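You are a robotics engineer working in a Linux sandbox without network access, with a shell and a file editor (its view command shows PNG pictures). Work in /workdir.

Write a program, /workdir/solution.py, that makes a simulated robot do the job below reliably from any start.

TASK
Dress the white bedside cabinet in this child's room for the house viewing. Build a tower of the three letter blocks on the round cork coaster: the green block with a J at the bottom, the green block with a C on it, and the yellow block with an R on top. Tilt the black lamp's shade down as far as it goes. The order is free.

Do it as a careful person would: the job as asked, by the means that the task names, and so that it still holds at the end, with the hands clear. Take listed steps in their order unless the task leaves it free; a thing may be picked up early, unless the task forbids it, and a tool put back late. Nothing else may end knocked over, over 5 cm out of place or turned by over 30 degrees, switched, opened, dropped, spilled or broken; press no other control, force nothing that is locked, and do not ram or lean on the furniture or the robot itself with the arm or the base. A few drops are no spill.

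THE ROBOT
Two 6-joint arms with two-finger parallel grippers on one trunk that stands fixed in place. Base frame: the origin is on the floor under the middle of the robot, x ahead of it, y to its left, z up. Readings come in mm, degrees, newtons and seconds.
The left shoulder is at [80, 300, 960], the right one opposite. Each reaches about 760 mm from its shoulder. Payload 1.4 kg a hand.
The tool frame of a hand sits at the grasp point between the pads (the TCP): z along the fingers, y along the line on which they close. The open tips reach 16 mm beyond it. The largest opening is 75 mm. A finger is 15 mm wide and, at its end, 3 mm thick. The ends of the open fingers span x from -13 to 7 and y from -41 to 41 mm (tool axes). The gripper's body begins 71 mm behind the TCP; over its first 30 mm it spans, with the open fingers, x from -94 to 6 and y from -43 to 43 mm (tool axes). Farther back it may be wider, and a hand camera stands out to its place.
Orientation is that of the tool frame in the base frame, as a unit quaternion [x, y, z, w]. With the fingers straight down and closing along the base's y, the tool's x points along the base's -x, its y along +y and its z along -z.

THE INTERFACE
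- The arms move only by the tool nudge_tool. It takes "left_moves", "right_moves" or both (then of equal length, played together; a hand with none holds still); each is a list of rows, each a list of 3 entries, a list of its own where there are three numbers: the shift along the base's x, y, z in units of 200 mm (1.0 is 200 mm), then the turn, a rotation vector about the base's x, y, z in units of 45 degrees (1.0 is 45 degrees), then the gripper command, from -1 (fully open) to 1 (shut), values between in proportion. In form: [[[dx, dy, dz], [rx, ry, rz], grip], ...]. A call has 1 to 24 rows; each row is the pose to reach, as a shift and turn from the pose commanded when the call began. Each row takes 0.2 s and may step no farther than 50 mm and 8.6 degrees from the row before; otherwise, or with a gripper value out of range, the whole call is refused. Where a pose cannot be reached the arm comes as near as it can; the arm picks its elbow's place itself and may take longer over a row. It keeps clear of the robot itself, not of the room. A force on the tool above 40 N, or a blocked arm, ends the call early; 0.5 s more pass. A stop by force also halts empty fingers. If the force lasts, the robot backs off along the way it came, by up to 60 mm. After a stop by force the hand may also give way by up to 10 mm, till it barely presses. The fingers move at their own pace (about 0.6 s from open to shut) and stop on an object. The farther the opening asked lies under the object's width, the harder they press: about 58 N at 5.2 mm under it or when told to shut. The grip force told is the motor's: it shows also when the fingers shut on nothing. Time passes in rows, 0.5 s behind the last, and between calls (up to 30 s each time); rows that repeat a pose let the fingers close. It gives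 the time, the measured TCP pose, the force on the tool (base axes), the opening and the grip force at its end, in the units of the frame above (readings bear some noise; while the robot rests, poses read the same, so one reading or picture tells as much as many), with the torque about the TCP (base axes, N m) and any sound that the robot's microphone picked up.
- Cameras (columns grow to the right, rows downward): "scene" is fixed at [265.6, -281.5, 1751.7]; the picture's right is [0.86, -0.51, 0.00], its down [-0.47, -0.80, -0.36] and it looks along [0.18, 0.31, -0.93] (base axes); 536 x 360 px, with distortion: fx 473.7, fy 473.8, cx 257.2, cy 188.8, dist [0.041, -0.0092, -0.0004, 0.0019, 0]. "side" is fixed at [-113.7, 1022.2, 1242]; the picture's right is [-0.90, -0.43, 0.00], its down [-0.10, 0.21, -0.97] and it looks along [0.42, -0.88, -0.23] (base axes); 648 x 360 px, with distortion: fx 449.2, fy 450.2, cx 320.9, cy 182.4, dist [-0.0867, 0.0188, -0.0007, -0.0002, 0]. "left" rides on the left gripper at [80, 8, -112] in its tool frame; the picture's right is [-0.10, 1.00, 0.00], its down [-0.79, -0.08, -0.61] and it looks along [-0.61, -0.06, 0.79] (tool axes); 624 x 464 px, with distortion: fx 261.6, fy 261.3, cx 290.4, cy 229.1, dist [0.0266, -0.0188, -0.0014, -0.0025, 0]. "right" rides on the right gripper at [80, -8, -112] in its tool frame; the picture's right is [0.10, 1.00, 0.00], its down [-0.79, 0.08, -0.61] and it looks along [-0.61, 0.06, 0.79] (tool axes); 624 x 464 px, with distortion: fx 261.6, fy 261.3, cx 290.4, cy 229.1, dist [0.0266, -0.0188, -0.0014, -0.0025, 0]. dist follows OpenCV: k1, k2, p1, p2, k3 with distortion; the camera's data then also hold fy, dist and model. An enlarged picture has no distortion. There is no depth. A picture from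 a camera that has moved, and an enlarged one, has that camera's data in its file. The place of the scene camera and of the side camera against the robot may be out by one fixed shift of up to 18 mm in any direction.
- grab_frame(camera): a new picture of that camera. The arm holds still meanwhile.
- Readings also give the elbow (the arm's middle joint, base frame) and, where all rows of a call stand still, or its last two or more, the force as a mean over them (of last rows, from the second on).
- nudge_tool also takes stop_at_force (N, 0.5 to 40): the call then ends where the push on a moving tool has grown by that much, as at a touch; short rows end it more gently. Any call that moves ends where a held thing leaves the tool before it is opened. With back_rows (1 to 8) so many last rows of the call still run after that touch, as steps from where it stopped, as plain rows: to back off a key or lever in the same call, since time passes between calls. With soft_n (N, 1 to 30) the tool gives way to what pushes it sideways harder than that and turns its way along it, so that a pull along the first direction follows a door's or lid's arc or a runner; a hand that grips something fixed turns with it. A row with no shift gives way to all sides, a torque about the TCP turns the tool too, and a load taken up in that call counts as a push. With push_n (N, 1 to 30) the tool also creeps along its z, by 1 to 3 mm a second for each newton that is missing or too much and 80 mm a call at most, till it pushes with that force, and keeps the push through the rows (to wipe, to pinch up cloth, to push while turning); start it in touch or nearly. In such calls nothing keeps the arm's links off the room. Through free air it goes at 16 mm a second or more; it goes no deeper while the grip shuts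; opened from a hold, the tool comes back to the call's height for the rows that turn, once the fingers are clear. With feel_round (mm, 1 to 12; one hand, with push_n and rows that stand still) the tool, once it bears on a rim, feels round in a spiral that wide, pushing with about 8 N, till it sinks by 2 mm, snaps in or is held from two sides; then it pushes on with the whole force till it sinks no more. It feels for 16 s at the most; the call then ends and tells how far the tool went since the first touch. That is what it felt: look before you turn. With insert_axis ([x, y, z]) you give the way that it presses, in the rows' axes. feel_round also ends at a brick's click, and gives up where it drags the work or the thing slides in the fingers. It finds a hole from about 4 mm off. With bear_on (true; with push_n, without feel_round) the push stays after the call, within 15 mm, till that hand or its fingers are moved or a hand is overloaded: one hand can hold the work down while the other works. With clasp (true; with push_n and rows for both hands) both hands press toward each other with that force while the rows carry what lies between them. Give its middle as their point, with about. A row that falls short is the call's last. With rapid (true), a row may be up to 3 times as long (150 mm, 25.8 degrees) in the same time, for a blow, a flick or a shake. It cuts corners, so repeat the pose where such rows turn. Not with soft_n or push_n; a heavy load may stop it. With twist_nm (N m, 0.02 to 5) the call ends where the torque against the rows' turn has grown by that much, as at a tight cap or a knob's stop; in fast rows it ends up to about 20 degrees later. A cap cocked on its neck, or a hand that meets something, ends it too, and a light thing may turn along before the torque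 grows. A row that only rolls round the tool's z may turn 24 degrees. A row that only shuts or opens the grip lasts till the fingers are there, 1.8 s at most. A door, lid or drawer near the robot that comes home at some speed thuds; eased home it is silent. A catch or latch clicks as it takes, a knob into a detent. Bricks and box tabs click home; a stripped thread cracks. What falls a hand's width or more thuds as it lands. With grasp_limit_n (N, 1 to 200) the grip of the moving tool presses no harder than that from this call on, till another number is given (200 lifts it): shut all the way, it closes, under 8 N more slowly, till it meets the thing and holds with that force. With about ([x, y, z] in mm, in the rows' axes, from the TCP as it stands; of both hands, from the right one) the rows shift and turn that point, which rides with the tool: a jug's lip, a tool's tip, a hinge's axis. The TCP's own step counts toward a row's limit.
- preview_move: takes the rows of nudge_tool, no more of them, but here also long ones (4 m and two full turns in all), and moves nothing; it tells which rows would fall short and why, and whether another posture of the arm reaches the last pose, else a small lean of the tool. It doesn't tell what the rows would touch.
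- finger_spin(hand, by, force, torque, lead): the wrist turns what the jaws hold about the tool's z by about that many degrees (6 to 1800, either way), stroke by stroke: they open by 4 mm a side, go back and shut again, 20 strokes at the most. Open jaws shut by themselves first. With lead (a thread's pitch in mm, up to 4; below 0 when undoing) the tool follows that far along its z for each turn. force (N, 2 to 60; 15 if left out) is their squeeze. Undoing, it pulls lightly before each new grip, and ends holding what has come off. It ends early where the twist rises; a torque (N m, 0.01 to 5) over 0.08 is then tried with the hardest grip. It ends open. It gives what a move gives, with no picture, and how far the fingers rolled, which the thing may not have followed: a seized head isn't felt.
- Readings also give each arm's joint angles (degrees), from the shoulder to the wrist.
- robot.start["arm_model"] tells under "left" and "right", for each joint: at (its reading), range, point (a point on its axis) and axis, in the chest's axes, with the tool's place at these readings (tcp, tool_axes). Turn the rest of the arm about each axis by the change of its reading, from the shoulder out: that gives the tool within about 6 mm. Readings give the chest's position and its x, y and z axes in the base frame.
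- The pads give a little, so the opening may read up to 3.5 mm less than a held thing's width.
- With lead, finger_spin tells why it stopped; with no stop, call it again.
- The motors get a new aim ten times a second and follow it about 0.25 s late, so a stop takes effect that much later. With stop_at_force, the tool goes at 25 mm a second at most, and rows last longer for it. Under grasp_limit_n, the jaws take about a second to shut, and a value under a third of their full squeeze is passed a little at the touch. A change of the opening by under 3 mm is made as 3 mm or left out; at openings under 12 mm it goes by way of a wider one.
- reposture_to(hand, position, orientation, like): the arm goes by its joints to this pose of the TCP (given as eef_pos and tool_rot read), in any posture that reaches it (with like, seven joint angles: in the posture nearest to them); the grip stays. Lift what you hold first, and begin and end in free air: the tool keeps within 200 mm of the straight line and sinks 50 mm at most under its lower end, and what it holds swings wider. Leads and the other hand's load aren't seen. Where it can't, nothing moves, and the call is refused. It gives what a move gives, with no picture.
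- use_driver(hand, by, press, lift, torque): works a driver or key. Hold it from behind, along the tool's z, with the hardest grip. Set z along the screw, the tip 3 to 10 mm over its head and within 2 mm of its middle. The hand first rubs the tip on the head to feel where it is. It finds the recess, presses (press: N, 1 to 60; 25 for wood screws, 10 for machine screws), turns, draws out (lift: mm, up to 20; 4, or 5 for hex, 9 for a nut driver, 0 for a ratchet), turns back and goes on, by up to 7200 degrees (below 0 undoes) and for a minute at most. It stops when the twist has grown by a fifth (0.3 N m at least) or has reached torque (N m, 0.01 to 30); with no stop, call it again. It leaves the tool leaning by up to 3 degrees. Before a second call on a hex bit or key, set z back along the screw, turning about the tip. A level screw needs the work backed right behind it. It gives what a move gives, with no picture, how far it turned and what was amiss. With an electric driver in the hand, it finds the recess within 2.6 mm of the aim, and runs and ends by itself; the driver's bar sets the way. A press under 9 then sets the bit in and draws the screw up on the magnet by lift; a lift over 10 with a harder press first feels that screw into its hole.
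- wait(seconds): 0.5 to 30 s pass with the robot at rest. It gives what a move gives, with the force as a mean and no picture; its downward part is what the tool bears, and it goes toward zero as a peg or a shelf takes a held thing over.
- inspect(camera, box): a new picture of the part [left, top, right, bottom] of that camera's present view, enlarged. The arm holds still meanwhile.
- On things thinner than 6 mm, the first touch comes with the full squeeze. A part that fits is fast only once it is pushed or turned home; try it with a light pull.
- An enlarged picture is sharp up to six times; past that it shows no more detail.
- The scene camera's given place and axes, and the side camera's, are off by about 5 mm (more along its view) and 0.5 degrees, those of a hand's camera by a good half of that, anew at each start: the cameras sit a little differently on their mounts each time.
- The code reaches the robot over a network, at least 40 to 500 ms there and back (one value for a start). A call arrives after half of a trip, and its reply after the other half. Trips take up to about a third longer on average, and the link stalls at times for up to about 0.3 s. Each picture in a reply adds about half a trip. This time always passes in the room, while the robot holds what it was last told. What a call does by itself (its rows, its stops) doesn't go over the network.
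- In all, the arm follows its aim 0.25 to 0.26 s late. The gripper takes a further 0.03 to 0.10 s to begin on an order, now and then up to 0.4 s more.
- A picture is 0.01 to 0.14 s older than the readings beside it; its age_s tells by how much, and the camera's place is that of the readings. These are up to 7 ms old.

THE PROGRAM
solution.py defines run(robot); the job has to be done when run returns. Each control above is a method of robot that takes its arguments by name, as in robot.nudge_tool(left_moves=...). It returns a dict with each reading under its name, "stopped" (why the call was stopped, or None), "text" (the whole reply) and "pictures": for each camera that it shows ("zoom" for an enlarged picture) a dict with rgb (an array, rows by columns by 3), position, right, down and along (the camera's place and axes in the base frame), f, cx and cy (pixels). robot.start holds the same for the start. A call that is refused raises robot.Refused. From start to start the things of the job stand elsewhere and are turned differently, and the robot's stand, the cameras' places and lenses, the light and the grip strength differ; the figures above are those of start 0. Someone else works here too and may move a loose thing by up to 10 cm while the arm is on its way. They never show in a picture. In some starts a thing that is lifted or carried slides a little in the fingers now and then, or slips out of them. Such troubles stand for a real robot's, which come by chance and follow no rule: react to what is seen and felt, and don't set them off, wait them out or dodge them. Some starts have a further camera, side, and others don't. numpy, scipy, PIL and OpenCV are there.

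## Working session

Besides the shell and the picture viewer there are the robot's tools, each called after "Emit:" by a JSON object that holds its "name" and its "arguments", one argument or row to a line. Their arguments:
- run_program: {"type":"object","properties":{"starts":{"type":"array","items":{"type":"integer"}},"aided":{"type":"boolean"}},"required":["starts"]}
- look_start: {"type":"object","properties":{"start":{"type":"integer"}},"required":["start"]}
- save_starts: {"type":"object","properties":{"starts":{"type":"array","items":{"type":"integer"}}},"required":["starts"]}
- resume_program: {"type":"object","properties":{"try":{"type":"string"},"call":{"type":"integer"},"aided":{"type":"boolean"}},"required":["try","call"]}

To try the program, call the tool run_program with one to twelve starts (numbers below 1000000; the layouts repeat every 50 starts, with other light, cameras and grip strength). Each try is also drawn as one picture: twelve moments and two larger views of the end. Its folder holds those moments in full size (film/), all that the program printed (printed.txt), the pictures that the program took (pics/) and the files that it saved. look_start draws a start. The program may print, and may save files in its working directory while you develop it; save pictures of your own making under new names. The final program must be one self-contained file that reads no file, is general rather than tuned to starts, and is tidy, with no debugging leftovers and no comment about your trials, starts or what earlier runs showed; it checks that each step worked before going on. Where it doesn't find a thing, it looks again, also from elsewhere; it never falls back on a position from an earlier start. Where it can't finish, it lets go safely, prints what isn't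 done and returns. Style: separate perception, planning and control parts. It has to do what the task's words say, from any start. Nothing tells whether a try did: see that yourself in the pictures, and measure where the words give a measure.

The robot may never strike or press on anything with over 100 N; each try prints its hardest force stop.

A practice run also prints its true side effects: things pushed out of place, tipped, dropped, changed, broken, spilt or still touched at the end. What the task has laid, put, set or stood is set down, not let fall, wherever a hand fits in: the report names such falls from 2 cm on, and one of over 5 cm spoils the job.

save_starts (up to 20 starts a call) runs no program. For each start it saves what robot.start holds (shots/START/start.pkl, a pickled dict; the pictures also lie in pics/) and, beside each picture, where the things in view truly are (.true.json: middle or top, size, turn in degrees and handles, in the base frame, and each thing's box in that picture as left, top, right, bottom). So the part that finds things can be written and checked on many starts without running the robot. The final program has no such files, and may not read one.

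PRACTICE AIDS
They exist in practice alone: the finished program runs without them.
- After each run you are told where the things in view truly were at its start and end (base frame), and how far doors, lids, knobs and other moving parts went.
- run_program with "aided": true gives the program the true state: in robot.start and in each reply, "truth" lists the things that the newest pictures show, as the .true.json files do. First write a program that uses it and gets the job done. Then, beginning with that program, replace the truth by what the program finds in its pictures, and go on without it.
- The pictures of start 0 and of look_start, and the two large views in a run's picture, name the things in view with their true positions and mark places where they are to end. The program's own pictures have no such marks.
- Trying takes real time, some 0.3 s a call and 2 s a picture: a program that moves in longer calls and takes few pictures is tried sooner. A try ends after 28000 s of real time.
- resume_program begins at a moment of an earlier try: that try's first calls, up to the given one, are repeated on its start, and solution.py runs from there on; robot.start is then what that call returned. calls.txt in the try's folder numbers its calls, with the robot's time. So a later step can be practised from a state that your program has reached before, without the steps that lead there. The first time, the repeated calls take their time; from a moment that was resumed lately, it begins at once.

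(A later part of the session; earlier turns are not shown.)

```bash
cd /workdir; cat dev/p2a_view.py dev/p2b_find.py
```

```text
# ======================================================================================
# Perception
# ======================================================================================

class View:
    """A picture together with the camera that took it."""

    def __init__(self, picture):
        self.rgb = np.asarray(picture["rgb"], np.float32)
        self.size = np.array(self.rgb.shape[1::-1])
        self.position = np.array(picture["position"], float)
        self.axes = Rotation.from_matrix(
            np.array([picture["right"], picture["down"], picture["along"]], float).T).as_matrix()
        self.focal = np.array([picture["f"], picture.get("fy", picture["f"])], float)
        self.centre = np.array([picture["cx"], picture["cy"]], float)
        self.dist = np.array(picture.get("dist", np.zeros(5)), float)

    def project(self, points):
        local = (points - self.position) @ self.axes
        depth = np.maximum(local[..., 2], 1.0)
        x, y = np.clip(local[..., 0] / depth, -2, 2), np.clip(local[..., 1] / depth, -2, 2)
        k1, k2, p1, p2, k3 = self.dist
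        r2 = np.minimum(x * x + y * y, 2.5)
        gain = 1 + r2 * (k1 + r2 * (k2 + r2 * k3))
        bent = np.stack([x * gain + 2 * p1 * x * y + p2 * (r2 + 2 * x * x),
                         y * gain + 2 * p2 * x * y + p1 * (r2 + 2 * y * y)], -1)
        return self.centre + self.focal * bent

    def ray(self, pixel):
        """The line of sight through a pixel, scaled to unit depth."""
        bent = ((np.asarray(pixel, float) - self.centre) / self.focal).reshape(1, 1, 2)
        return self.axes @ np.append(cv2.undistortPoints(bent, np.eye(3), self.dist).ravel(), 1.0)

    def at_height(self, pixel, height):
        ray = self.ray(pixel)
        return self.position + ray * (height - self.position[2]) / min(ray[2], -1e-3)

    def scale(self, point):
        """Pixels per mm at a point."""
        return self.focal[0] / max((point - self.position) @ self.axes[:, 2], 1.0)

    def shows(self, points):
        pixels = self.project(points)
        return np.all((pixels > 1) & (pixels < self.size - 2), -1)

    def sample(self, image, points):
        pixels = self.project(points)
        return map_coordinates(image, [pixels[..., 1], pixels[..., 0]], order=1, mode="nearest")

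    def ink(self, colour, blur):
        """How strongly each pixel shows a colour, whatever the light: about 1 on the paint."""
        r, g, b = np.moveaxis(cv2.GaussianBlur(self.rgb, (0, 0), max(blur, 0.3)), -1, 0)
        if colour == "green":
            return (g - r) / (g + r + 30) / 0.2
        if colour == "yellow":
            return (np.minimum(r, g) - b) / (g + b + 30) / 0.4
        if colour == "cork":
            return (r - b) / (r + b + 30) / 0.25
        return -np.log(np.maximum(r, np.maximum(g, b)) + 12)


def peak(curves, steps):
    """Where each curve (a row) is highest, between the steps, and how high it is there."""
    best = np.clip(curves.argmax(1), 1, len(steps) - 2)
    rows = np.arange(len(curves))
    before, at, after = (curves[rows, best + k] for k in (-1, 0, 1))
    bend = np.maximum(2 * at - before - after, 1e-9)
    return steps[best] + np.clip((after - before) / (2 * bend), -1, 1) * (steps[1] - steps[0]), at


def edge_residual(view, points, outward, tangent):
    """A function that tells how far (mm) model points are seen from these edge points."""
    pixels = view.project(points)
    along = unit(view.project(points + tangent) - pixels)
    across = np.stack([-along[:, 1], along[:, 0]], -1)
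    across *= np.sign(np.sum((view.project(points + outward) - pixels) * across, -1))[:, None]
    across /= view.scale(points.mean(0))
    return lambda model: np.sum((view.project(model) - pixels) * across, -1)


def hidden_by(view, cubes):
    """A function that tells which points these blocks hide from the camera."""
    def hidden(points):
        sight = unit(view.position - points)[:, None] * np.arange(1.5, 150.0, 3.0)[:, None]
        behind = [(cube.distance(points[:, None] + sight) < 0.5).any(1) for cube in cubes]
        return np.any(behind + [np.zeros(len(points), bool)], axis=0)
    return hidden


# ---- Blocks: every face bears a painted frame, and the frames give the block's pose.

FRAME_MIDDLE, FRAME_WIDTH = 13.55, 1.9


def frame_samples(count):
    """Points along the frames in the block's axes, with their faces' normals, the ways
    out from the faces' middles and the ways along the frames."""
    ways = np.vstack([np.eye(3), -np.eye(3)])
    rows = [(n * BLOCK / 2 + out * FRAME_MIDDLE + np.cross(n, out) * t, n, out, np.cross(n, out))
            for n in ways for out in ways if n @ out == 0 for t in np.linspace(-10.5, 10.5, count)]
    return np.array(rows).swapaxes(0, 1)


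def visible_frames(view, cube, samples, hidden):
    """The samples that face the camera, in the block's axes and in the base's."""
    placed = samples @ cube.axes.T
    placed[0] += cube.centre
    seen = np.sum(unit(view.position - placed[0]) * placed[1], -1) > 0.2
    seen[seen] = ~hidden(placed[0][seen])
    return samples[0][seen], placed[:, seen]


def search_cube(view, colour, guesses, radius, hidden):
    """The guess that best matches the picture when slid by up to radius (mm) across it."""
    shrink = min(1.0, 0.9 / view.scale(guesses[0].centre))
    ink = cv2.resize(view.ink(colour, 0.45 / shrink), None, fx=shrink, fy=shrink)
    reach = int(radius * view.scale(guesses[0].centre) * shrink) + 1
    pad = 2 * reach + 2
    ink = np.pad(ink, pad, mode="edge")
    windows = np.lib.stride_tricks.sliding_window_view(ink, (2 * reach + 1,) * 2)
    samples, best = frame_samples(4), (-np.inf, None, None)
    for cube in guesses:
        _, (points, _, outward, _) = visible_frames(view, cube, samples, hidden)
        if not len(points):
            continue
        values = []
        for offset in (0.0, -2.6, 2.6):
            pixels = np.rint((view.project(points + offset * outward) + 0.5) * shrink - 0.5)
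            x, y = np.clip(pixels + pad - reach, 0, np.array(windows.shape[1::-1]) - 1).T
            values.append(windows[y.astype(int), x.astype(int)])
        contrast = np.clip(values[0] - np.maximum(values[1], values[2]), -0.1, 0.4)
        score = contrast.sum(0) / np.sqrt(len(points))
        if score.max() > best[0]:
            row, column = np.unravel_index(score.argmax(), score.shape)
            best = (score.max(), cube, np.array([column - reach, row - reach]) / shrink)
    _, cube, slide = best
    if cube is None:
        return None
    ray = view.ray(view.project(cube.centre) + slide)
    return Cube(view.position + ray * view.focal[0] / view.scale(cube.centre), cube.axes)


def refine_cube(view, colour, cube, hidden):
    """Fits the frames to the picture. Gives the cube and the share of its frames that fit."""
    pixel = 1 / view.scale(cube.centre)
    ink = view.ink(colour, max(0.2 / pixel, 0.6))
    samples, guessed, share = frame_samples(9), cube.axes, 0.0
    for span in (3.0, 2.2, 1.5, 1.0, 1.0):
        local, (points, _, outward, tangent) = visible_frames(view, cube, samples, hidden)
        steps = np.linspace(-span, span, 31)

        def ink_at(offset):
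            return view.sample(ink, points[:, None] + (steps + offset)[:, None] * outward[:, None])

        half, rim = FRAME_WIDTH / 2, max(0.45, 0.8 * pixel)
        rise = np.maximum(ink_at(rim - half) - ink_at(-rim - half), 0)
        fall = np.maximum(ink_at(half - rim) - ink_at(half + rim), 0)
        offset, contrast = peak(np.sqrt(rise * fall), steps)
        good = (contrast > 0.15) & view.shows(points)
        if good.sum() < 14:
            return cube, 0.0
        miss = edge_residual(view, (points + offset[:, None] * outward)[good],
                             outward[good], tangent[good])

        def residual(x):
            axes = turn(x[3:]) @ cube.axes
            return np.append(miss(cube.centre + x[:3] + local[good] @ axes.T),
                             0.02 * turn_vector(axes @ guessed.T)[:2])

        fit = least_squares(residual, np.zeros(6), loss="cauchy", f_scale=0.15 * span, max_nfev=12)
        cube = Cube(cube.centre + fit.x[:3], turn(fit.x[3:]) @ cube.axes)
        share = np.sum(np.abs(fit.fun[:-2]) < max(0.3, 0.6 * pixel)) / len(points)
    return cube, share


def find_cube(view, colour, guesses, radius, others):
    """The block of a colour near the guesses, among other blocks; None if none is there."""
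    hidden = hidden_by(view, others)
    cube = search_cube(view, colour, guesses, radius, hidden)
    if cube is None:
        return None
    cube, share = refine_cube(view, colour, cube, hidden)
    return cube if share > 0.4 else None


LETTER_STROKES = {  # width and the points along the stroke, from the face's middle
    "J": [(4.2, [(2, 7.5), (2, -4.5), (1, -6.5)]), (1.2, [(-2, 9.1), (6, 9.1)]),
          (1.5, [(1.5, -7), (-0.5, -8.8), (-3, -9.1), (-5.3, -8.4), (-5.4, -5.6)])],
    "C": [(3.4, [(-4.4, 4.6), (-5.6, 2), (-5.6, -2), (-4.4, -4.6)]),
          (1.3, [(-4, 6), (-1.5, 7.3), (2, 7.6), (5.7, 6.4), (5.7, 4)]),
          (1.3, [(-4, -6), (-1.5, -7.3), (2, -7.4), (5.7, -6.2), (5.7, -3.6)])]}


def read_letter(view, cube):
    """The letter that a green block shows on one of its faces, or None."""
    steps = np.arange(-11, 11.1, 0.25)
    best, found = 0.6, None
    for normal, across in zip(*(np.vstack([w, -w]) for w in (cube.axes.T, np.roll(cube.axes.T, 1, 0)))):
        middle = cube.centre + normal * BLOCK / 2
        if unit(view.position - middle) @ normal < 0.2:
            continue
        points = middle + steps[None, :, None] * across - steps[:, None, None] * np.cross(normal, across)
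        face = cv2.GaussianBlur(view.sample(view.ink("green", 0.5), points), (0, 0), 2.5)
        for letter, strokes in LETTER_STROKES.items():
            drawn = np.zeros(face.shape, np.float32)
            for width, stroke in strokes:
                pixels = np.rint((np.array(stroke) * (1, -1) + 11) * 4).astype(np.int32)
                cv2.polylines(drawn, [pixels], False, 1.0, int(width * 4))
            drawn = cv2.GaussianBlur(drawn, (0, 0), 2.5)
            match = max(np.corrcoef(np.rot90(face, k).ravel(), drawn.ravel())[0, 1] for k in range(4))
            if match > best:
                best, found = match, letter
    return found


# ---- Maps of the space before the robot, seen from above, in which things are searched.

CELL = 4.0
MAP_X, MAP_Y = np.arange(220.0, 860.0, CELL), np.arange(-440.0, 440.0, CELL)


def map_points(height):
    return np.stack(np.broadcast_arrays(MAP_X[:, None], MAP_Y[None, :], height), -1)


def from_above(view, image, height):
    """An image laid on the level plane at a height; 0 where the picture does not reach."""
    points = map_points(height)
    return view.sample(image, points) * view.shows(points)


def map_peaks(score, height, least, count):
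    """The places of a map's highest peaks, the highest first."""
    top = (score == cv2.dilate(score, np.ones((9, 9), np.uint8))) & (score > least)
    return list(map_points(height)[top][np.argsort(-score[top])[:count]])


def disc(radius):
    """A filter for maps that takes the mean over a disc."""
    steps = np.arange(-int(radius / CELL), int(radius / CELL) + 1) * CELL
    inside = np.hypot(steps[:, None], steps) <= radius
    return (inside / inside.sum()).astype(np.float32)


def block_spots(view, height):
    """Places at a height where the picture has a small patch of the blocks' colours."""
    r, g, b = np.moveaxis(cv2.GaussianBlur(view.rgb, (0, 0), 0.7), -1, 0)
    paint = np.minimum(g - b, 2.3 * g - b - 1.3 * r) / (g + 40)
    paint = from_above(view, np.clip(paint, 0, 0.4), height)
    score = cv2.filter2D(paint, -1, disc(18)) - cv2.filter2D(paint, -1, disc(60))
    return map_peaks(score, height, 0.04, 6)


# ---- The coaster: a cork disc on the pale top.

RIM_ROUNDING = 2.0


def coaster_spots(view, height):
    """Places at a height where the picture has a patch of cork's colour and the coaster's size."""
    r, g, b = np.moveaxis(cv2.GaussianBlur(view.rgb, (0, 0), 1.2), -1, 0)
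    hue = (g - b) / np.maximum(r - b, 1)
    cork = (view.ink("cork", 1.2) > 0.55) & (hue > 0.35) & (hue < 0.8)
    cork = from_above(view, cork.astype(np.float32), height)
    inner, outer = (cv2.filter2D(cork, -1, disc(COASTER_RADIUS + d)) for d in (-2, 20))
    return map_peaks(3 * inner - 4 * outer, height, 0.2, 3)


def fit_coaster(view, centre, hidden):
    """Fits the coaster's outline. Gives the middle of its top and the share of it that fits."""
    pixel = 1 / view.scale(centre)
    ink = np.minimum(view.ink("cork", max(0.4 / pixel, 0.8)), 0.9)
    dark = view.ink("black", 1.0)
    outward = heading(np.arange(0.0, 360.0, 4.0))
    tangent, share = np.cross(UP, outward), 0.0
    for span in (28.0, 16.0, 8.0, 4.0, 3.0):
        across = unit(np.cross(tangent, view.position - centre - COASTER_RADIUS * outward))
        rim = ((COASTER_RADIUS - RIM_ROUNDING) * outward + RIM_ROUNDING * across
               - np.where(across[:, 2:] > 0, RIM_ROUNDING, COASTER_HEIGHT - RIM_ROUNDING) * UP)
        steps, reach = np.linspace(-span, span, 57), max(1.2, 0.08 * span, 1.5 * pixel)
        line = (centre + rim)[:, None] + steps[:, None] * outward[:, None]
        inside, outside = line - reach * outward[:, None], line + reach * outward[:, None]
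        on_top = view.sample(dark, outside + outward[:, None]) < view.sample(dark, inside) + 0.35
        fall = (view.sample(ink, inside) - view.sample(ink, outside)) * (on_top & view.shows(outside))
        offset, contrast = peak(gaussian_filter1d(fall, 1.0, axis=1), steps)
        good = (contrast > 0.25) & ~hidden(centre + rim)
        if good.sum() < 20:
            return centre, 0.0
        miss = edge_residual(view, (centre + rim + offset[:, None] * outward)[good],
                             outward[good], tangent[good])
        depth = unit(centre - view.position)
        fit = least_squares(lambda x: np.append(miss(centre + x + rim[good]), 0.01 * span * x @ depth),
                            np.zeros(3), loss="cauchy", f_scale=0.12 * span, max_nfev=15)
        centre = centre + fit.x
        share = np.mean(np.abs(fit.fun[:-1]) < max(0.8, pixel)) * good.mean()
    return centre, share


def find_coaster(view, guess, cubes):
    centre, share = fit_coaster(view, guess, hidden_by(view, cubes))
    return centre if share > 0.3 else None


# ---- The lamp: the dark outlines of its foot and its shade.

def shade_outline(lamp, eye):
    """The edge of the shade's dark outside as seen from a place, in the shade's axes:
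    points, the ways out of the shade there, and the ways along the edge."""
    eye = lamp.shade_axes() @ (eye - lamp.on_shade(np.zeros(3)))
    off_axis, towards = np.hypot(eye[1], eye[2]), np.arctan2(eye[2], eye[1])
    ahead, rows = np.array([1.0, 0.0, 0.0]), []

    def radial(angle):
        return np.array([0.0, np.cos(towards + angle), np.sin(towards + angle)])

    def grazing(along):
        before, radius, after = np.interp([along - 1, along, along + 1], *Lamp.PROFILE.T)
        slope = (after - before) / 2
        return radius, slope, np.arccos(np.clip((radius + slope * (eye[0] - along)) / off_axis, -1, 1))

    for along in (-20, -12, -4, 4, 12, 33, 39, 50, 58, 66, 76, 84, 92, 103, 109, 115):
        radius, slope, angle = grazing(along)
        for way in (radial(angle), radial(-angle)) if 0 < angle < np.pi else ():
            rows.append((along * ahead + radius * way, way, ahead + slope * way))
    (back, back_radius), (mouth, mouth_radius) = Lamp.PROFILE[[0, -1]]
    for angle in np.linspace(-0.85, 0.85, 19) * grazing(mouth - 2)[2]:
        rows.append((mouth * ahead + mouth_radius * radial(angle), ahead, radial(angle + np.pi / 2)))
    for angle in np.array([-0.9, -0.7, -0.5, 0.5, 0.7, 0.9]) + np.pi * (eye[0] < back):
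        rows.append((back * ahead + back_radius * radial(angle), -ahead, radial(angle + np.pi / 2)))
    return np.array(rows).swapaxes(0, 1)


def lamp_outline(lamp, eye):
    """A function that puts the outline's points on a lamp of about this pose, and the
    ways out of the lamp and along the outline at those points."""
    on_shade, shade_out, shade_along = shade_outline(lamp, eye)
    foot_out = heading(np.arange(0.0, 360.0, 10.0))
    facing = (foot_out @ (eye - lamp.foot) > Lamp.FOOT_RADIUS)[:, None]
    on_foot = Lamp.FOOT_RADIUS * foot_out + np.where(facing, 4.0, 12.0) * UP
    axes = lamp.shade_axes()
    return (lambda other: np.vstack([other.on_shade(on_shade), other.foot + on_foot]),
            np.vstack([shade_out @ axes, foot_out]),
            np.vstack([shade_along @ axes, np.cross(UP, foot_out)]))


def darkness(view, blur):
    """0 on what is as pale as the cabinet or the wall, 1 on what is as dark as the lamp."""
    dark = view.ink("black", blur)
    return np.clip((dark - np.percentile(dark, 35) - 0.15) / 0.75, 0, 1)


def search_lamp(view, top):
    """The poses of the lamp whose outlines best match the picture, the best first."""
    places, pad = map_points(top)[::2, ::2], 40
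    middle, dark = places.mean((0, 1)), darkness(view, 1.2) + 1
    layers = np.array([np.pad(from_above(view, dark, top + z)[::2, ::2], pad)
                       for z in range(0, 420, 10)], np.float32)
    windows = np.lib.stride_tricks.sliding_window_view(layers, places.shape[:2], axis=(1, 2))

    def looked_up(points):
        x, y, z = np.rint((points - middle) / (2 * CELL, 2 * CELL, 10)).astype(int).T
        return windows[z, x + pad, y + pad]

    def contrast(points, outward):
        deep, inside, outside = (looked_up(points + d * outward) for d in (-20, -8, 10))
        return (((inside - 1) * (2.2 - outside) + 0.4 * (deep - 1) - 0.7) * (outside > 0)).mean(0)

    foot_out = heading(np.arange(0.0, 360.0, 10.0))
    foot, found = contrast(middle + 10 * UP + Lamp.FOOT_RADIUS * foot_out, foot_out), []
    for azimuth in np.arange(0.0, 360.0, 10.0):
        for elevation in (5.0, -25.0, -55.0):
            lamp = Lamp(middle, azimuth, elevation)
            points, outward, _ = shade_outline(lamp, view.position)
            score = 0.5 * foot + contrast(lamp.on_shade(points), outward @ lamp.shade_axes())
            found.append((score.max(), replace(lamp, foot=places.reshape(-1, 3)[score.argmax()])))
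    return [lamp for _, lamp in sorted(found, key=lambda pair: -pair[0])[:6]]


def fit_lamp(view, lamp):
    """Fits the lamp's outline. Gives the lamp and the share of the shade's outline that fits."""
    pixel = 1 / view.scale(lamp.hinge)
    dark, share = darkness(view, max(0.6 / pixel, 0.6)), 0.0
    for span in (24.0, 16.0, 10.0, 6.0, 4.0, 4.0):
        place, outward, tangent = lamp_outline(lamp, view.position)
        points, steps, reach = place(lamp), np.linspace(-span, span, 41), max(2.0, 1.2 * pixel)
        sight = unit(points - view.position)
        across = unit(np.cross(sight, tangent))
        outward = across * np.sign(np.sum(across * outward, -1))[:, None]
        line = points[:, None] + steps[:, None] * outward[:, None]
        fall = (view.sample(dark, line - reach * outward[:, None])
                - view.sample(dark, line + reach * outward[:, None])) * view.shows(line)
        offset, contrast = peak(gaussian_filter1d(fall, 1.5, axis=1), steps)
        good = contrast > 0.25
        if good.sum() < 15:
            return lamp, 0.0
        miss = edge_residual(view, (points + offset[:, None] * outward)[good], outward[good], tangent[good])

        def moved(x):
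            return Lamp(lamp.foot + (x[0], x[1], 0), lamp.azimuth + x[2], lamp.elevation + x[3])

        fit = least_squares(lambda x: np.append(miss(place(moved(x))[good]), 0.03 * x), np.zeros(4),
                            loss="cauchy", f_scale=0.2 * span, max_nfev=15)
        fits = np.zeros(len(points), bool)
        fits[good] = np.abs(fit.fun[:-4]) < max(2.5, 1.5 * pixel)
        lamp, share = moved(fit.x), fits[:-36].mean()
    return lamp, share
```

```bash
cd /workdir; cat dev/p2c_eyes.py dev/p3_plan.py
```

```text
# ---- Looking: pictures taken and turned into the places of things.

def any_yaw(centre):
    return [Cube.upright(centre, yaw) for yaw in np.arange(0.0, 90.0, 6.0)]


def at_rest(world, cube, view):
    """A sighted block put at the height at which it must rest, and upright unless it leans."""
    rise = world.resting_height(cube.centre) - cube.centre[2]
    sight = unit(cube.centre - view.position)
    centre = cube.centre + rise * (UP + sight[2] * sight * (1, 1, 0))
    return Cube.upright(centre, cube.yaw) if cube.lean < 6 else Cube(centre + 2 * UP, cube.axes)


class Eyes:
    """Looks with the fixed cameras and with the camera of the working hand."""

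    def __init__(self, robot, hand):
        self.robot, self.hand = robot, hand
        self.lenses = {name: View(picture) for name, picture in robot.start["pictures"].items()}
        self.top_measured = False

    def lens(self, camera):
        """A camera as it stands now, to tell what it would show."""
        lens = self.lenses[camera]
        return self.hand.put_camera(lens) if camera == self.hand.side else lens

    def _view(self, camera, picture):
        view = View(picture)
        return self.hand.take_in_picture(view) if camera == self.hand.side else view

    def look(self, camera):
        return self._view(camera, self.robot.grab_frame(camera=camera)["pictures"][camera])

    def zoom(self, camera, points, margin):
        """An enlarged picture of points with a margin (mm) round them."""
        lens, points = self.lens(camera), np.atleast_2d(points)
        pixels = lens.project(points)
        half = np.ptp(pixels, axis=0) / 2 + margin * lens.scale(points.mean(0))
        half = np.clip(half, lens.size / 12, lens.size / 2)
        middle = np.clip((pixels.max(0) + pixels.min(0)) / 2, half, lens.size - half)
        box = np.rint(np.append(middle - half, middle + half)).astype(int).tolist()
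        return self._view(camera, self.robot.inspect(camera=camera, box=box)["pictures"]["zoom"])

    def search(self, camera, world, before):
        """Adds to a world what this camera shows of the things that are missing in it.
        They are sought first where they were in the world before, then all over."""
        view, heights = self.look(camera), []
        if world.coaster is None:
            spots = [] if before.coaster is None else [before.coaster]
            for spot in spots + coaster_spots(view, world.top + COASTER_HEIGHT):
                zoom = self.zoom(camera, spot, COASTER_RADIUS + 30)
                world.coaster = find_coaster(zoom, spot, before.blocks.values())
                if world.coaster is not None:
                    heights.append(world.coaster[2] - COASTER_HEIGHT)
                    break
        found = self.search_blocks(camera, view, world, before)
        heights += [cube.centre[2] - BLOCK / 2 for cube in found.values()]
        if heights and not self.top_measured:
            world.top, self.top_measured = float(np.median(heights)), True
        if world.coaster is not None:
            world.coaster = view.at_height(view.project(world.coaster), world.top + COASTER_HEIGHT)
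        world.blocks.update({letter: at_rest(world, cube, view) for letter, cube in found.items()})
        if world.lamp is None:
            lamp, share = max((fit_lamp(view, lamp) for lamp in search_lamp(view, world.top)),
                              key=lambda fit: fit[1])
            world.lamp = self.lamp(camera, lamp) if share > 0.4 else None

    def search_blocks(self, camera, view, world, before):
        """The missing blocks that a camera shows, by their letters."""
        blocks, unread = dict(world.blocks), []
        for letter in TOWER[::-1]:
            cube = before.blocks.get(letter)
            if letter in blocks or cube is None or not view.shows(cube.centre):
                continue
            if camera == self.hand.side or not replace(before, blocks={**blocks, letter: cube}).covered(letter):
                zoom = self.zoom(camera, cube.centre, 45)
                seen = find_cube(zoom, COLOUR[letter], [cube], 14, blocks.values())
                if seen is not None and (letter == "R" or read_letter(zoom, seen) in (letter, None)):
                    blocks[letter] = seen
        beneath = [cube.centre - k * BLOCK * UP for cube in blocks.values() for k in (1, 2)]
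        for spot in [p for p in beneath if p[2] > world.top] + block_spots(view, world.top + 25):
            known, sight = list(blocks.values()) + unread, unit(spot - view.position)
            if len(known) >= len(TOWER):
                break
            if any(np.linalg.norm(np.cross(cube.centre - spot, sight)) < 24 for cube in known):
                continue
            zoom = self.zoom(camera, spot, 45)
            for colour in ("green", "yellow"):
                guesses = [cube for level in range(3) for cube in any_yaw(
                    view.at_height(view.project(spot), world.top + (level + 0.6) * BLOCK))]
                cube = find_cube(zoom, colour, guesses, 28, known)
                if cube is not None and all(c.distance(cube.centre) > 8 for c in known):
                    letter = read_letter(zoom, cube) if colour == "green" else "R"
                    if letter is None:
                        unread.append(cube)
                    else:
                        blocks.setdefault(letter, cube)
                    break
        left = [letter for letter in "JC" if letter not in blocks]
        if len(left) == len(unread) == 1:
            blocks[left[0]] = unread[0]
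        return {letter: cube for letter, cube in blocks.items() if letter not in world.blocks}

    def lamp(self, camera, guess):
        """The lamp near a guess, or None."""
        outline = lamp_outline(guess, self.lens(camera).position)[0](guess)
        lamp, share = fit_lamp(self.zoom(camera, outline, 25), guess)
        return lamp if share > 0.5 else None

    def block(self, camera, world, letter, radius):
        """A known block as a camera shows it now, within a radius of its place; or None."""
        known = world.blocks[letter]
        zoom = self.zoom(camera, known.corners(), radius)
        guesses = [known.turned(UP * yaw) for yaw in (0.0, -5.0, 5.0)]
        seen = find_cube(zoom, COLOUR[letter], guesses, radius, world.without(letter).blocks.values())
        if seen is None or (letter != "R" and read_letter(zoom, seen) not in (letter, None)):
            return None
        return seen.squared_to(known.axes)

    def load(self, world, letter, held, below=None):
        """In one picture of the hand's camera: the held block in the tool's axes, and the thing
        below it (a letter or "coaster") as a cube. Each is None if it is not seen."""
        points = held.placed_at(*self.hand.place).corners()
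        if below is not None:
            points = np.vstack([points, self.extent(world, below)])
        zoom = self.zoom(self.hand.side, points, 14)
        cube, pinch = held.placed_at(*self.hand.place), self.hand.place[1][:, 1]
        guesses = [cube.turned(axis * angle) for axis in (pinch, UP) for angle in range(-42, 43, 6)]
        seen = find_cube(zoom, COLOUR[letter], guesses, 14, [])
        if seen is None:
            return None, None
        support = None if below is None else self.support(zoom, world, below, [seen])
        return seen.squared_to(cube.axes).relative_to(*self.hand.place), support

    @staticmethod
    def extent(world, name):
        if name == "coaster":
            return world.coaster + COASTER_RADIUS * heading(np.arange(0.0, 360.0, 30.0))
        return world.blocks[name].corners()

    @staticmethod
    def support(view, world, name, above):
        """The coaster or a block of the tower under other blocks, as a cube; or None."""
        others = above + list(world.without(name).blocks.values())
        if name == "coaster":
            centre = find_coaster(view, world.coaster, others)
            return None if centre is None else Cube.upright(centre, 0.0)
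        seen = find_cube(view, COLOUR[name], [world.blocks[name]], 14, others)
        return None if seen is None else seen.squared_to(world.blocks[name].axes)

    def measure_tower(self, world, height):
        """Measures in one picture how each of the lowest blocks stands on what is under it.
        Tells whether they were all seen."""
        names = ("coaster",) + TOWER[:height]
        zoom = self.zoom(self.hand.side, np.vstack([self.extent(world, name) for name in names]), 14)
        seen = [self.support(zoom, world, name, []) for name in names]
        if any(cube is None for cube in seen):
            return False
        for letter, lower, upper in zip(TOWER, seen, seen[1:]):
            offset = (upper.centre - lower.centre) * (1, 1, 0)
            world.blocks[letter] = at_rest(world, Cube(world.seat(letter) + offset, upper.axes), zoom)
        return True


# ======================================================================================
# Planning
# ======================================================================================
# A pose of the hand is [x, y, z, azimuth, tilt]. The fingers always close along a level
# line; they point straight down at tilt 0 and level along the azimuth at tilt 90.

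FULL_OPENING = 75.0
LAMP_MARGIN, BLOCK_MARGIN, TOP_MARGIN = 16.0, 6.0, 3.0
TRAVEL_MARGIN = 12.0  # kept on top of the others while the hand travels
WALL_ROOM = 25.0  # the hand goes no farther than this behind the things


def tool_axes(pose):
    """The tool's axes, as columns, at one pose or at many."""
    ahead, tilt = heading(pose[..., 3]), np.radians(pose[..., 4])[..., None]
    x = -np.cos(tilt) * ahead - np.sin(tilt) * UP
    z = np.sin(tilt) * ahead - np.cos(tilt) * UP
    return np.stack([x, np.cross(z, x), z], -1)


def shifted(pose, shift):
    return pose + np.append(shift, (0.0, 0.0))


def hand_balls(opening):
    """The gripper and its camera as balls: rows of x, y, z (tool axes) and radius."""
    balls = [(87, 9, -121, 14), (58, 9, -125, 8), (34, 9, -125, 8), (10, 9, -125, 8),
             (-78, 0, -104, 17)]
    balls += [(-44, 0, z, 31) for z in (-110, -135, -160, -180)]
    balls += [(x, y, -81, 15) for x in (-80, -55, -30, -6) for y in (-31, 0, 31)]
    for z, back, thick, count in ((14, -8, 4, 2), (2, -17, 6, 3), (-12, -31, 9, 3),
                                  (-26, -48, 14, 4), (-42, -76, 20, 4), (-60, -92, 24, 5)):
        for x in np.linspace(back + thick / 2, 7 - thick / 2, count):
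            balls += [(x, side * (opening + thick) / 2, z, thick / 2) for side in (-1, 1)]
    return np.array(balls, float)


class Arm:
    """Closed-form kinematics of one arm, measured off the robot's own arm model.

    The joints are truly some degrees from where they are read, and the fixed camera that
    places the things is shifted. Sightings by the hand's camera calibrate both."""

    JOINTS = [0, 1, 3, 4, 5, 6]

    def __init__(self, start, side):
        model, chest = start["arm_model"][side], np.array(start["chest position"])
        point = np.array(model["point"])[self.JOINTS] + chest
        axis = np.array(model["axis"])[self.JOINTS]
        tcp, axes = np.array(model["tcp"]) + chest, np.array(model["tool_axes"]).T
        wrist = point[4] + axis[4] * ((point[5] - point[4]) @ axis[4])
        self.pillar = np.append(point[0, :2], point[1, 2])
        self.shoulder_out = level_distance(point[1], point[0])
        self.upper, self.fore, self.link = np.linalg.norm(
            [point[2] - point[1], point[3] - point[2], wrist - point[3]], axis=1)
        self.wrist_in_tool = (wrist - tcp) @ axes
        angles, _, parts = self.solve(tcp, axes)
        own_axes = np.array([UP] + [parts["normal"]] * 3 + [parts["motor"], axes[:, 2]])
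        sign = np.sign(np.sum(axis * own_axes, axis=1))[:, None]
        room = np.array(model["range"])[self.JOINTS] - np.array(model["at"])[self.JOINTS, None]
        self.limits = np.sort(angles[:, None] + sign * room, axis=1)
        self.offsets, self.shift, self.sightings = np.zeros(6), np.zeros(3), []

    def solve(self, tcp, axes):
        """Joint angles, the reach to spare (mm) and the places of the arm's parts."""
        x, z = axes[..., 0], axes[..., 2]
        wrist = tcp + axes @ self.wrist_in_tool
        pan = azimuth_of(wrist - self.pillar)
        out, normal = heading(pan), heading(pan + 90)
        sideways = np.sum(z * normal, -1)
        link = unit(z - sideways[..., None] * normal)
        motor = np.cross(link, normal)
        knuckle = wrist - self.link * link
        shoulder = self.pillar + self.shoulder_out * out
        span = np.linalg.norm(knuckle - shoulder, axis=-1)

        def pitch(v):
            return np.degrees(np.arctan2(np.sum(v * out, -1), v[..., 2]))

        cosine = (self.upper ** 2 + span ** 2 - self.fore ** 2) / (2 * self.upper * span)
        upper = pitch(knuckle - shoulder) - np.degrees(np.arccos(np.clip(cosine, -1, 1)))
        lean = np.radians(upper)[..., None]
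        elbow = shoulder + self.upper * (np.sin(lean) * out + np.cos(lean) * UP)
        fore = pitch(knuckle - elbow)
        roll = np.arctan2(np.sum(np.cross(x, motor) * z, -1), -np.sum(x * motor, -1))
        angles = np.stack([pan, upper, wrap(fore - upper), wrap(pitch(link) - fore),
                           np.degrees(np.arcsin(np.clip(sideways, -1, 1))), np.degrees(roll)], -1)
        parts = dict(normal=normal, motor=motor, link=link, wrist=wrist, knuckle=knuckle,
                     elbow=elbow)
        return angles, self.upper + self.fore - span, parts

    def forward(self, angles):
        """The TCP and the tool's axes at joint angles, for one set of them or for many."""
        out, normal = heading(angles[..., 0]), heading(angles[..., 0] + 90)
        pitch = np.radians(np.cumsum(angles[..., 1:4], -1))[..., None]
        links = np.sin(pitch) * out[..., None, :] + np.cos(pitch) * UP
        wrist = self.pillar + self.shoulder_out * out + [self.upper, self.fore, self.link] @ links
        yaw, roll = np.radians(angles[..., 4:5]), np.radians(angles[..., 5:6])
        z = np.cos(yaw) * links[..., 2, :] + np.sin(yaw) * normal
        motor = np.cross(links[..., 2, :], normal)
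        x = -np.cos(roll) * motor - np.sin(roll) * np.cross(z, motor)
        axes = np.stack([x, np.cross(z, x), z], -1)
        return wrist - axes @ self.wrist_in_tool, axes

    def true_place(self, tcp, axes):
        """Where the tool is when it reads so."""
        tcp, axes = self.forward(self.solve(tcp, axes)[0] + self.offsets)
        return tcp + self.shift, axes

    def read_place(self, tcp, axes):
        """What the tool reads when it is there."""
        return self.forward(self.solve(tcp - self.shift, axes)[0] - self.offsets)

    def calibrate(self, reading, seen, known, weights):
        """Takes in that, at a reading, a cube seen at one place truly has another.
        The weights tell how well its x, y, z and its turn about each are known."""
        local = seen.squared_to(known.axes).relative_to(*self.true_place(*reading))
        self.sightings.append((self.solve(*reading)[0], local, known, np.array(weights, float)))

        def residual(x):
            rows = [x[:6] / 3.0, x[6:] / 14.0]
            for index, (angles, local, known, weights) in enumerate(self.sightings[-12:][::-1]):
                tcp, axes = self.forward(angles + x[:6])
                miss = np.append(tcp + x[6:] + axes @ local.centre - known.centre,
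                                 turn_vector(axes @ local.axes @ known.axes.T))
                rows.append(weights * miss / np.repeat((3.5, 1.0) if index else (0.2, 0.35), 3))
            return np.concatenate(rows)

        x = least_squares(residual, np.append(self.offsets, self.shift)).x
        self.offsets, self.shift = x[:6], x[6:]

    def posture(self, poses, opening):
        """For many poses: the room left in reach and joints, and arm and hand as balls."""
        tcp, axes = poses[:, :3], tool_axes(poses)
        angles, spare, p = self.solve(tcp - self.shift, axes)
        read = angles - self.offsets
        to_limit = np.minimum(read - self.limits[:, 0], self.limits[:, 1] - read).min(-1)
        room = np.minimum(spare - 2.0, np.minimum(1.5 * (read[:, 2] - 13.0), 2.0 * (to_limit - 5.0)))
        forearm = p["elbow"] - p["knuckle"]
        forearm = forearm + 50 * np.cross(p["normal"], unit(forearm))
        links = [p["wrist"] + 55 * p["motor"], p["wrist"] + 74 * p["motor"],
                 p["wrist"] + 70 * p["motor"] - 16 * p["link"], p["wrist"] - 45 * p["link"]]
        links += [p["knuckle"] + share * forearm for share in (0, 0.2, 0.4, 0.6, 0.8)]
        hand = hand_balls(opening)
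        centres = np.concatenate([tcp[:, None] + np.einsum("nij,kj->nki", axes, hand[:, :3]),
                                  np.stack(links, 1) + self.shift], 1)
        return room, centres, np.append(hand[:, 3], np.full(len(links), 38.0))


def clearance(world, points, radii, with_shade=True):
    """The least gap beyond the margins between balls (the last axis) and the known things.
    The gap over the top counts double: its height is well known, and the fingers work near it."""
    height, gaps = points[..., 2] - world.top, []
    if world.coaster is not None:
        from_coaster = np.linalg.norm((points - world.coaster)[..., :2], axis=-1)
        height = height - COASTER_HEIGHT * (from_coaster < COASTER_RADIUS + 8)
    if world.outline is not None:
        gaps.append(world.outline[:, 0].max() + WALL_ROOM - points[..., 0])
    if world.lamp is not None:
        gaps.append(world.lamp.stand_distance(points) - LAMP_MARGIN)
        if with_shade:
            gaps.append(world.lamp.shade_distance(points) - LAMP_MARGIN)
    gaps += [cube.distance(points) - BLOCK_MARGIN for cube in world.blocks.values()]
    gaps.append(2 * (height - TOP_MARGIN) - radii)
    return (np.min(gaps, axis=0) - radii).min(-1)


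def slack(arm, world, poses, opening, held=None, with_shade=True):
    """How far each pose is from being out of reach or too near to something; below 0 it is."""
    poses = np.atleast_2d(poses)
    room, centres, radii = arm.posture(poses, opening)
    room = np.minimum(room, clearance(world, centres, radii, with_shade))
    if held is not None:
        corners = poses[:, None, :3] + np.einsum("nij,kj->nki", tool_axes(poses), held.corners())
        edges = (corners[:, :, None] + corners[:, None]).reshape(len(poses), -1, 3) / 2
        room = np.minimum(room, clearance(world, edges, 2.0))
    return room


def pose_distance(a, b):
    return np.linalg.norm((a - b) * (1, 1, 1, 2, 2), axis=-1)


def plan_path(arm, world, start, goal, opening, held=None):
    """Poses to go through in straight lines, the goal last; None where there is no way.
    A held block stays over the cabinet's top."""
    ends = np.array([start, goal])
    at_ends = np.minimum(slack(arm, world, ends, opening, held), 0) - 1.0

    def free(poses):
        ramp = at_ends + 0.2 * pose_distance(poses[:, None], ends)
        return slack(arm, world, poses, opening, held) >= ramp.min(1).clip(max=TRAVEL_MARGIN)

    random = np.random.default_rng(0)
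    for count, width in ((0, 0), (120, 1.0), (300, 2.2)):
        vias = start + random.random((count, 1)) * (goal - start) + shifted(np.zeros(5), 30 * UP)
        vias = vias + width * random.normal(size=(count, 5)) * (40, 40, 30, 20, 10)
        vias = vias[vias[:, 2] > ends[:, 2].min()]
        if held is not None:
            vias = vias[world.depth_on_top(vias) > 0]
        vias = np.vstack([shifted(ends, rise * UP) for rise in (20, 40, 60, 90, 120)] + [vias])
        nodes = np.vstack([ends, vias[free(vias)]])
        cost = pose_distance(nodes[:, None], nodes) + 25
        checked = np.zeros(cost.shape, bool)
        for _ in range(400):
            length, following = dijkstra(cost, indices=1, return_predecessors=True)
            if not np.isfinite(length[0]):
                break
            route = [0]
            while route[-1] != 1:
                route.append(following[route[-1]])
            for a, b in zip(route, route[1:]):
                line = np.linspace(nodes[a], nodes[b], int(cost[a, b] / 7))
                if not (checked[a, b] or free(line).all()):
                    cost[a, b] = cost[b, a] = 0
                    break
                checked[a, b] = True
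            else:
                return nodes[route[1:]]
    return None
```

```bash
cd /workdir; cat dev/p3b_choose.py dev/p4_control.py
```

```text
# ---- Moving blocks: a block is taken and left at one tilt of the hand, so it stays upright.

GRIP_RISE = 8.0  # the grasp point lies this far above a block's middle
WORK_OPENING = 60.0
LIFT, BACK_OFF = 25.0, 55.0  # how far a block is lifted, and how far back the empty hand waits
TILTS = np.arange(0.0, 56.0, 5.0)
AZIMUTHS = np.arange(-180.0, 180.0, 5.0)
HOPELESS = -200.0


@dataclass
class Transfer:
    """How to take a block, and where to leave it; the place is None for its seat in the tower."""
    letter: str
    grasp: np.ndarray
    opening: float
    yaw: float
    place: np.ndarray = None


def backed(poses, distance):
    """Poses drawn back along the fingers."""
    moved = np.array(poses)
    moved[..., :3] -= distance * tool_axes(poses)[..., 2]
    return moved


def ease(arm, world, poses, opening):
    """A score for each pose as one at which to take or leave a block."""
    room = np.min([slack(arm, world, p, opening)
                   for p in (poses, shifted(poses, LIFT * UP), backed(poses, BACK_OFF))], axis=0)
    askew = np.abs(poses[:, 3] - azimuth_of(poses[:, :3] - arm.pillar))
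    score = room.clip(max=10) + 5 * room.clip(max=0) - 0.04 * np.abs(poses[:, 4] - 25) - 0.02 * askew
    return np.where(room > -5, score, HOPELESS)


def pose_grid(centre, azimuths):
    """The poses for a block at a place: a row for each tilt, a column for each azimuth."""
    azimuth, tilt = np.meshgrid(wrap(azimuths + 30) - 30, TILTS)
    return np.stack(np.broadcast_arrays(*(centre + GRIP_RISE * UP), azimuth, tilt), -1)


def grasp_options(arm, world, letter):
    """For each tilt the best grasp: its score, its pose and the opening to come with.
    Where the hand cannot stand square to a block, the closing fingers turn the block."""
    cube, best = world.blocks[letter], [(HOPELESS, None, 0.0)] * len(TILTS)
    for skew in () if world.covered(letter) else (0.0, 8.0, 16.0, 24.0, 34.0, 45.0):
        opening = WORK_OPENING + skew / 3
        poses = pose_grid(cube.centre, cube.yaw + np.add.outer((-skew, skew), AZIMUTHS[::18]).ravel())
        scores = ease(arm, world.without(letter), poses.reshape(-1, 5), opening) - 0.9 * skew
        for row, score in enumerate(scores.reshape(poses.shape[:2])):
            if score.max() > best[row][0]:
                best[row] = (score.max(), poses[row, score.argmax()], opening)
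    return best


def around_place(world, letter, place):
    """The world without a block and the blocks under a place; None if the place is taken."""
    under = [k for k, c in world.blocks.items()
             if level_distance(c.centre, place) < BLOCK / 2 and c.centre[2] < place[2] - BLOCK / 2]
    around = world.without(letter, *under)
    return None if any(c.distance(place) < 0.8 * BLOCK for c in around.blocks.values()) else around


def transfer_options(arm, world, letter, place, yaw, grasps):
    """For each of the azimuths, counted from a yaw: the score of leaving the block at the
    place, and the grasp for that."""
    around = around_place(world, letter, place)
    if around is None:
        return np.full(len(AZIMUTHS), HOPELESS), [grasps[0]] * len(AZIMUTHS)
    poses = pose_grid(place, yaw + AZIMUTHS)
    scores = ease(arm, around, poses.reshape(-1, 5), WORK_OPENING).reshape(poses.shape[:2])
    scores = scores + np.array([score for score, _, _ in grasps])[:, None]
    return scores.max(0).clip(min=HOPELESS), [grasps[row] for row in scores.argmax(0)]


def misalignment_cost(angle):
    return 0.2 * np.abs(wrap(angle, 90.0))


def plan_tower(arm, world):
    """The next transfer to the tower (None if it cannot be made) and a score for all that remain.
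    The lowest block is turned so that the others can be set square on it."""
    built = world.built()
    yaw = world.blocks[TOWER[built - 1]].yaw if built else 0.0
    costs = misalignment_cost(AZIMUTHS - (np.zeros(1) if built else AZIMUTHS[:18])[:, None])
    options = []
    for letter in TOWER[built:]:
        seat, grasps = world.seat(letter), grasp_options(arm, world, letter)
        options.append(transfer_options(arm, world, letter, seat, yaw, grasps))
        world = world.with_block(letter, Cube.upright(seat, yaw))
    totals = sum((scores - costs).max(1) for scores, _ in options)
    scores, grasps = options[0]
    best = (scores - costs[totals.argmax()]).argmax()
    if scores[best] < HOPELESS / 2:
        return None, totals.max()
    return Transfer(TOWER[built], *grasps[best][1:], yaw + AZIMUTHS[best]), totals.max()


def free_places(world, letter, near):
    """Places on the bare top with room for a block, the nearest first."""
    places = map_points(world.top + BLOCK / 2)[::8, ::8].reshape(-1, 3)
    places = places[world.depth_on_top(places) > BLOCK / 2 + 8]
    gaps = [np.linalg.norm(places - world.coaster, axis=1) - COASTER_RADIUS + 10,
            world.lamp.stand_distance(places) - 20]
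    gaps += [cube.distance(places) - 12 for cube in world.without(letter).blocks.values()]
    places = places[np.min(gaps, axis=0) > 40]
    return places[np.argsort(np.linalg.norm(places - near, axis=1))]


def next_transfer(arm, world):
    """The next block to the tower, or else the setting aside that helps most; None if none does."""
    transfer, best = plan_tower(arm, world)
    if transfer is not None:
        return transfer
    best = -np.inf
    for letter in TOWER[world.built():]:
        grasps = grasp_options(arm, world, letter)
        places = free_places(world, letter, world.blocks[letter].centre)
        for place in places[::len(places) // 10 + 1]:
            scores, chosen = transfer_options(arm, world, letter, place, 0.0, grasps)
            if scores.max() > HOPELESS / 2:
                yaw = AZIMUTHS[scores.argmax()]
                _, prospect = plan_tower(arm, world.with_block(letter, Cube.upright(place, yaw)))
                if scores.max() + prospect > best:
                    best = scores.max() + prospect
                    transfer = Transfer(letter, *chosen[scores.argmax()][1:], yaw, place)
    return transfer


def release_pose(held, place, azimuth, lean):
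    """The pose that puts a held block at a place, leaning by so much about the fingers' pinch."""
    up = held.axes[:, 2]
    pose = np.append(place, (azimuth, np.degrees(np.arctan2(-up[0], -up[2])) + lean))
    axes = tool_axes(pose)
    sunk = place[2] - BLOCK / 2 - Cube(place, axes @ held.axes).corners()[:, 2].min()
    return shifted(pose, sunk * UP - axes @ held.centre)


def choose_release(arm, world, letter, held, place, yaw, most_lean):
    """The azimuth and the lean at which to leave a held block, as it lies in the fingers now."""
    around = around_place(world, letter, place)
    ahead = held.placed_at(np.zeros(3), tool_axes(release_pose(held, place, 0.0, 0.0))).yaw
    aims = np.array([(wrap(yaw - ahead + azimuth + 30) - 30, lean) for azimuth in AZIMUTHS
                     for lean in np.arange(-most_lean, most_lean + 1, 4.0)])
    if around is None:
        return None
    scores = ease(arm, around, np.array([release_pose(held, place, *aim) for aim in aims]), WORK_OPENING)
    scores -= misalignment_cost(aims[:, 0] + ahead - yaw) + 2.0 * np.abs(aims[:, 1])
    return aims[scores.argmax()] if scores.max() > HOPELESS / 2 else None


# ---- Tilting the shade: the shut fingers press on its back and follow it round the hinge.

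STAND_OFF = 30.0  # how far from the shade the fingers wait


def pressing_pose(lamp, aim):
    """The pose at which the shut fingers, aimed by azimuth and tilt, touch the shade's back.
    The lower the shade, the nearer to its mouth they touch, so that their drag helps."""
    along = np.interp(lamp.elevation, (-60.0, 5.0), (97.0, 82.0))
    axes, fingers = tool_axes(np.append(np.zeros(3), aim)), hand_balls(0.0)[-42:]
    tcp = lamp.on_shade((along, 0.0, np.interp(along, *Lamp.PROFILE.T) + 20)) - axes @ (5, 0, 14)
    for _ in range(4):
        gap = (lamp.shade_distance(tcp + fingers[:, :3] @ axes.T) - fingers[:, 3]).min()
        tcp = tcp - gap * lamp.shade_axes()[2]
    return np.append(tcp, aim)


def waiting_pose(lamp, aim):
    return shifted(pressing_pose(lamp, aim), STAND_OFF * lamp.shade_axes()[2])


def pressing_arc(lamp, aim, first, last):
    """The pressing poses from one elevation, which is left out, down to another."""
    elevations = np.linspace(first, last, int((first - last) / 2) + 2)[1:]
    return np.array([pressing_pose(replace(lamp, elevation=e), aim) for e in elevations])


def pressing_aim(arm, world):
    """The hand's azimuth and tilt that suit the whole way down, or None."""
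    lamp, best, found = world.lamp, -np.inf, None
    stages = [replace(lamp, elevation=e) for e in np.linspace(lamp.elevation, Lamp.LOWEST - 4, 6)]
    for askew in np.arange(-60.0, 61.0, 10.0):
        for tilt in (60.0, 68.0, 76.0, 84.0):
            aim = (wrap(lamp.azimuth + 180 + askew), tilt)
            poses = np.array([pressing_pose(stage, aim) for stage in stages])
            room = min(slack(arm, world, poses, 0.0, with_shade=False).min(),
                       slack(arm, world, waiting_pose(lamp, aim), 0.0)[0])
            score = min(room, 20.0) - 0.3 * abs(askew) - 0.3 * abs(tilt - 68)
            if room >= 0 and score > best:
                best, found = score, aim
    return found


# ======================================================================================
# Control
# ======================================================================================

class Trouble(Exception):
    """A step did not go as planned; the things have to be looked over again."""


class Hand:
    """Moves one hand to true poses, through its calibrated arm."""

    ROW_SHIFT, ROW_TURN, MOST_ROWS = 200.0, 45.0, 22

    def __init__(self, robot, side):
        self.robot, self.side, self.arm = robot, side, Arm(robot.start, side)
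        self.take_in(robot.start)
        self.asked_opening = FULL_OPENING
        camera, (tcp, axes) = View(robot.start["pictures"][side]), self.reading
        self.mount = (camera.position - tcp) @ axes, axes.T @ camera.axes

    def take_in(self, reply):
        self.reading = (np.array(reply[f"{self.side}_eef_pos"], float),
                        Rotation.from_quat(reply[f"{self.side}_tool_rot"]).as_matrix())
        self.opening = float(reply[f"{self.side}_opening"])
        self.force = np.array(reply[f"{self.side}_contact_force"], float)

    @property
    def place(self):
        return self.arm.true_place(*self.reading)

    @property
    def pose(self):
        tcp, axes = self.place
        pan = azimuth_of(tcp - self.arm.pillar)
        azimuth = pan + wrap(azimuth_of(axes[:, 1]) - 90 - pan)
        return np.append(tcp, (azimuth, np.degrees(np.arctan2(-axes[2, 0], -axes[2, 2]))))

    def put_camera(self, view):
        """Moves a view of this hand's camera to where the camera truly is."""
        tcp, axes = self.place
        view.position, view.axes = tcp + axes @ self.mount[0], axes @ self.mount[1]
        return view

    def take_in_picture(self, view):
        """Takes the hand's reading from a fresh picture of its camera."""
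        axes = view.axes @ self.mount[1].T
        self.reading = view.position - axes @ self.mount[0], axes
        return self.put_camera(view)

    def send(self, shifts, turns, **options):
        grip = float(1 - 2 * self.asked_opening / FULL_OPENING)
        rows = [[(shift / self.ROW_SHIFT).tolist(), (vector / self.ROW_TURN).tolist(), grip]
                for shift, vector in zip(shifts, turns)]
        reply = self.robot.nudge_tool(**{f"{self.side}_moves": rows}, **options)
        self.take_in(reply)
        return reply["stopped"]

    def follow(self, poses, skews=None, **options):
        """Goes through poses, a row each. Tells why it was stopped, if it was."""
        aims = tool_axes(poses) if skews is None else turn(skews) @ tool_axes(poses)
        tcps, axes = self.arm.read_place(poses[:, :3], aims)
        return self.send(tcps - self.reading[0], turn_vector(axes @ self.reading[1].T), **options)

    def move(self, goal, step=25.0, **options):
        """Goes straight to a pose, easing in and out. Tells why it was stopped, if it was."""
        for _ in range(8):
            start = self.pose
            skew = turn_vector(self.place[1] @ tool_axes(start).T)
            turning = np.abs(goal - start)[3:].sum() + np.linalg.norm(skew)
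            rows = 1.4 * max(np.linalg.norm((goal - start)[:3]) / step, turning / 6.5) + 1
            part = min(1.0, (self.MOST_ROWS - 1) / rows)
            time = np.linspace(0, 1, int(np.ceil(rows * part)) + 1)[1:]
            share = part * np.append(time - 0.3 * np.sin(2 * np.pi * time) / (2 * np.pi), 1.0)[:, None]
            stopped = self.follow(start + share * (goal - start), (1 - share) * skew, **options)
            if stopped or part == 1.0:
                return stopped
        return "the arm does not get there"

    def settle(self, goal, within, step=25.0, **options):
        """Goes to a pose, and makes up for what the joints' friction has held back."""
        for _ in range(4):
            stopped = self.move(goal, step, **options)
            if stopped or pose_distance(self.pose, goal) <= within:
                break
        return stopped

    def set_opening(self, opening):
        self.asked_opening = opening
        return self.send(np.zeros((3, 3)), np.zeros((3, 3)))
```

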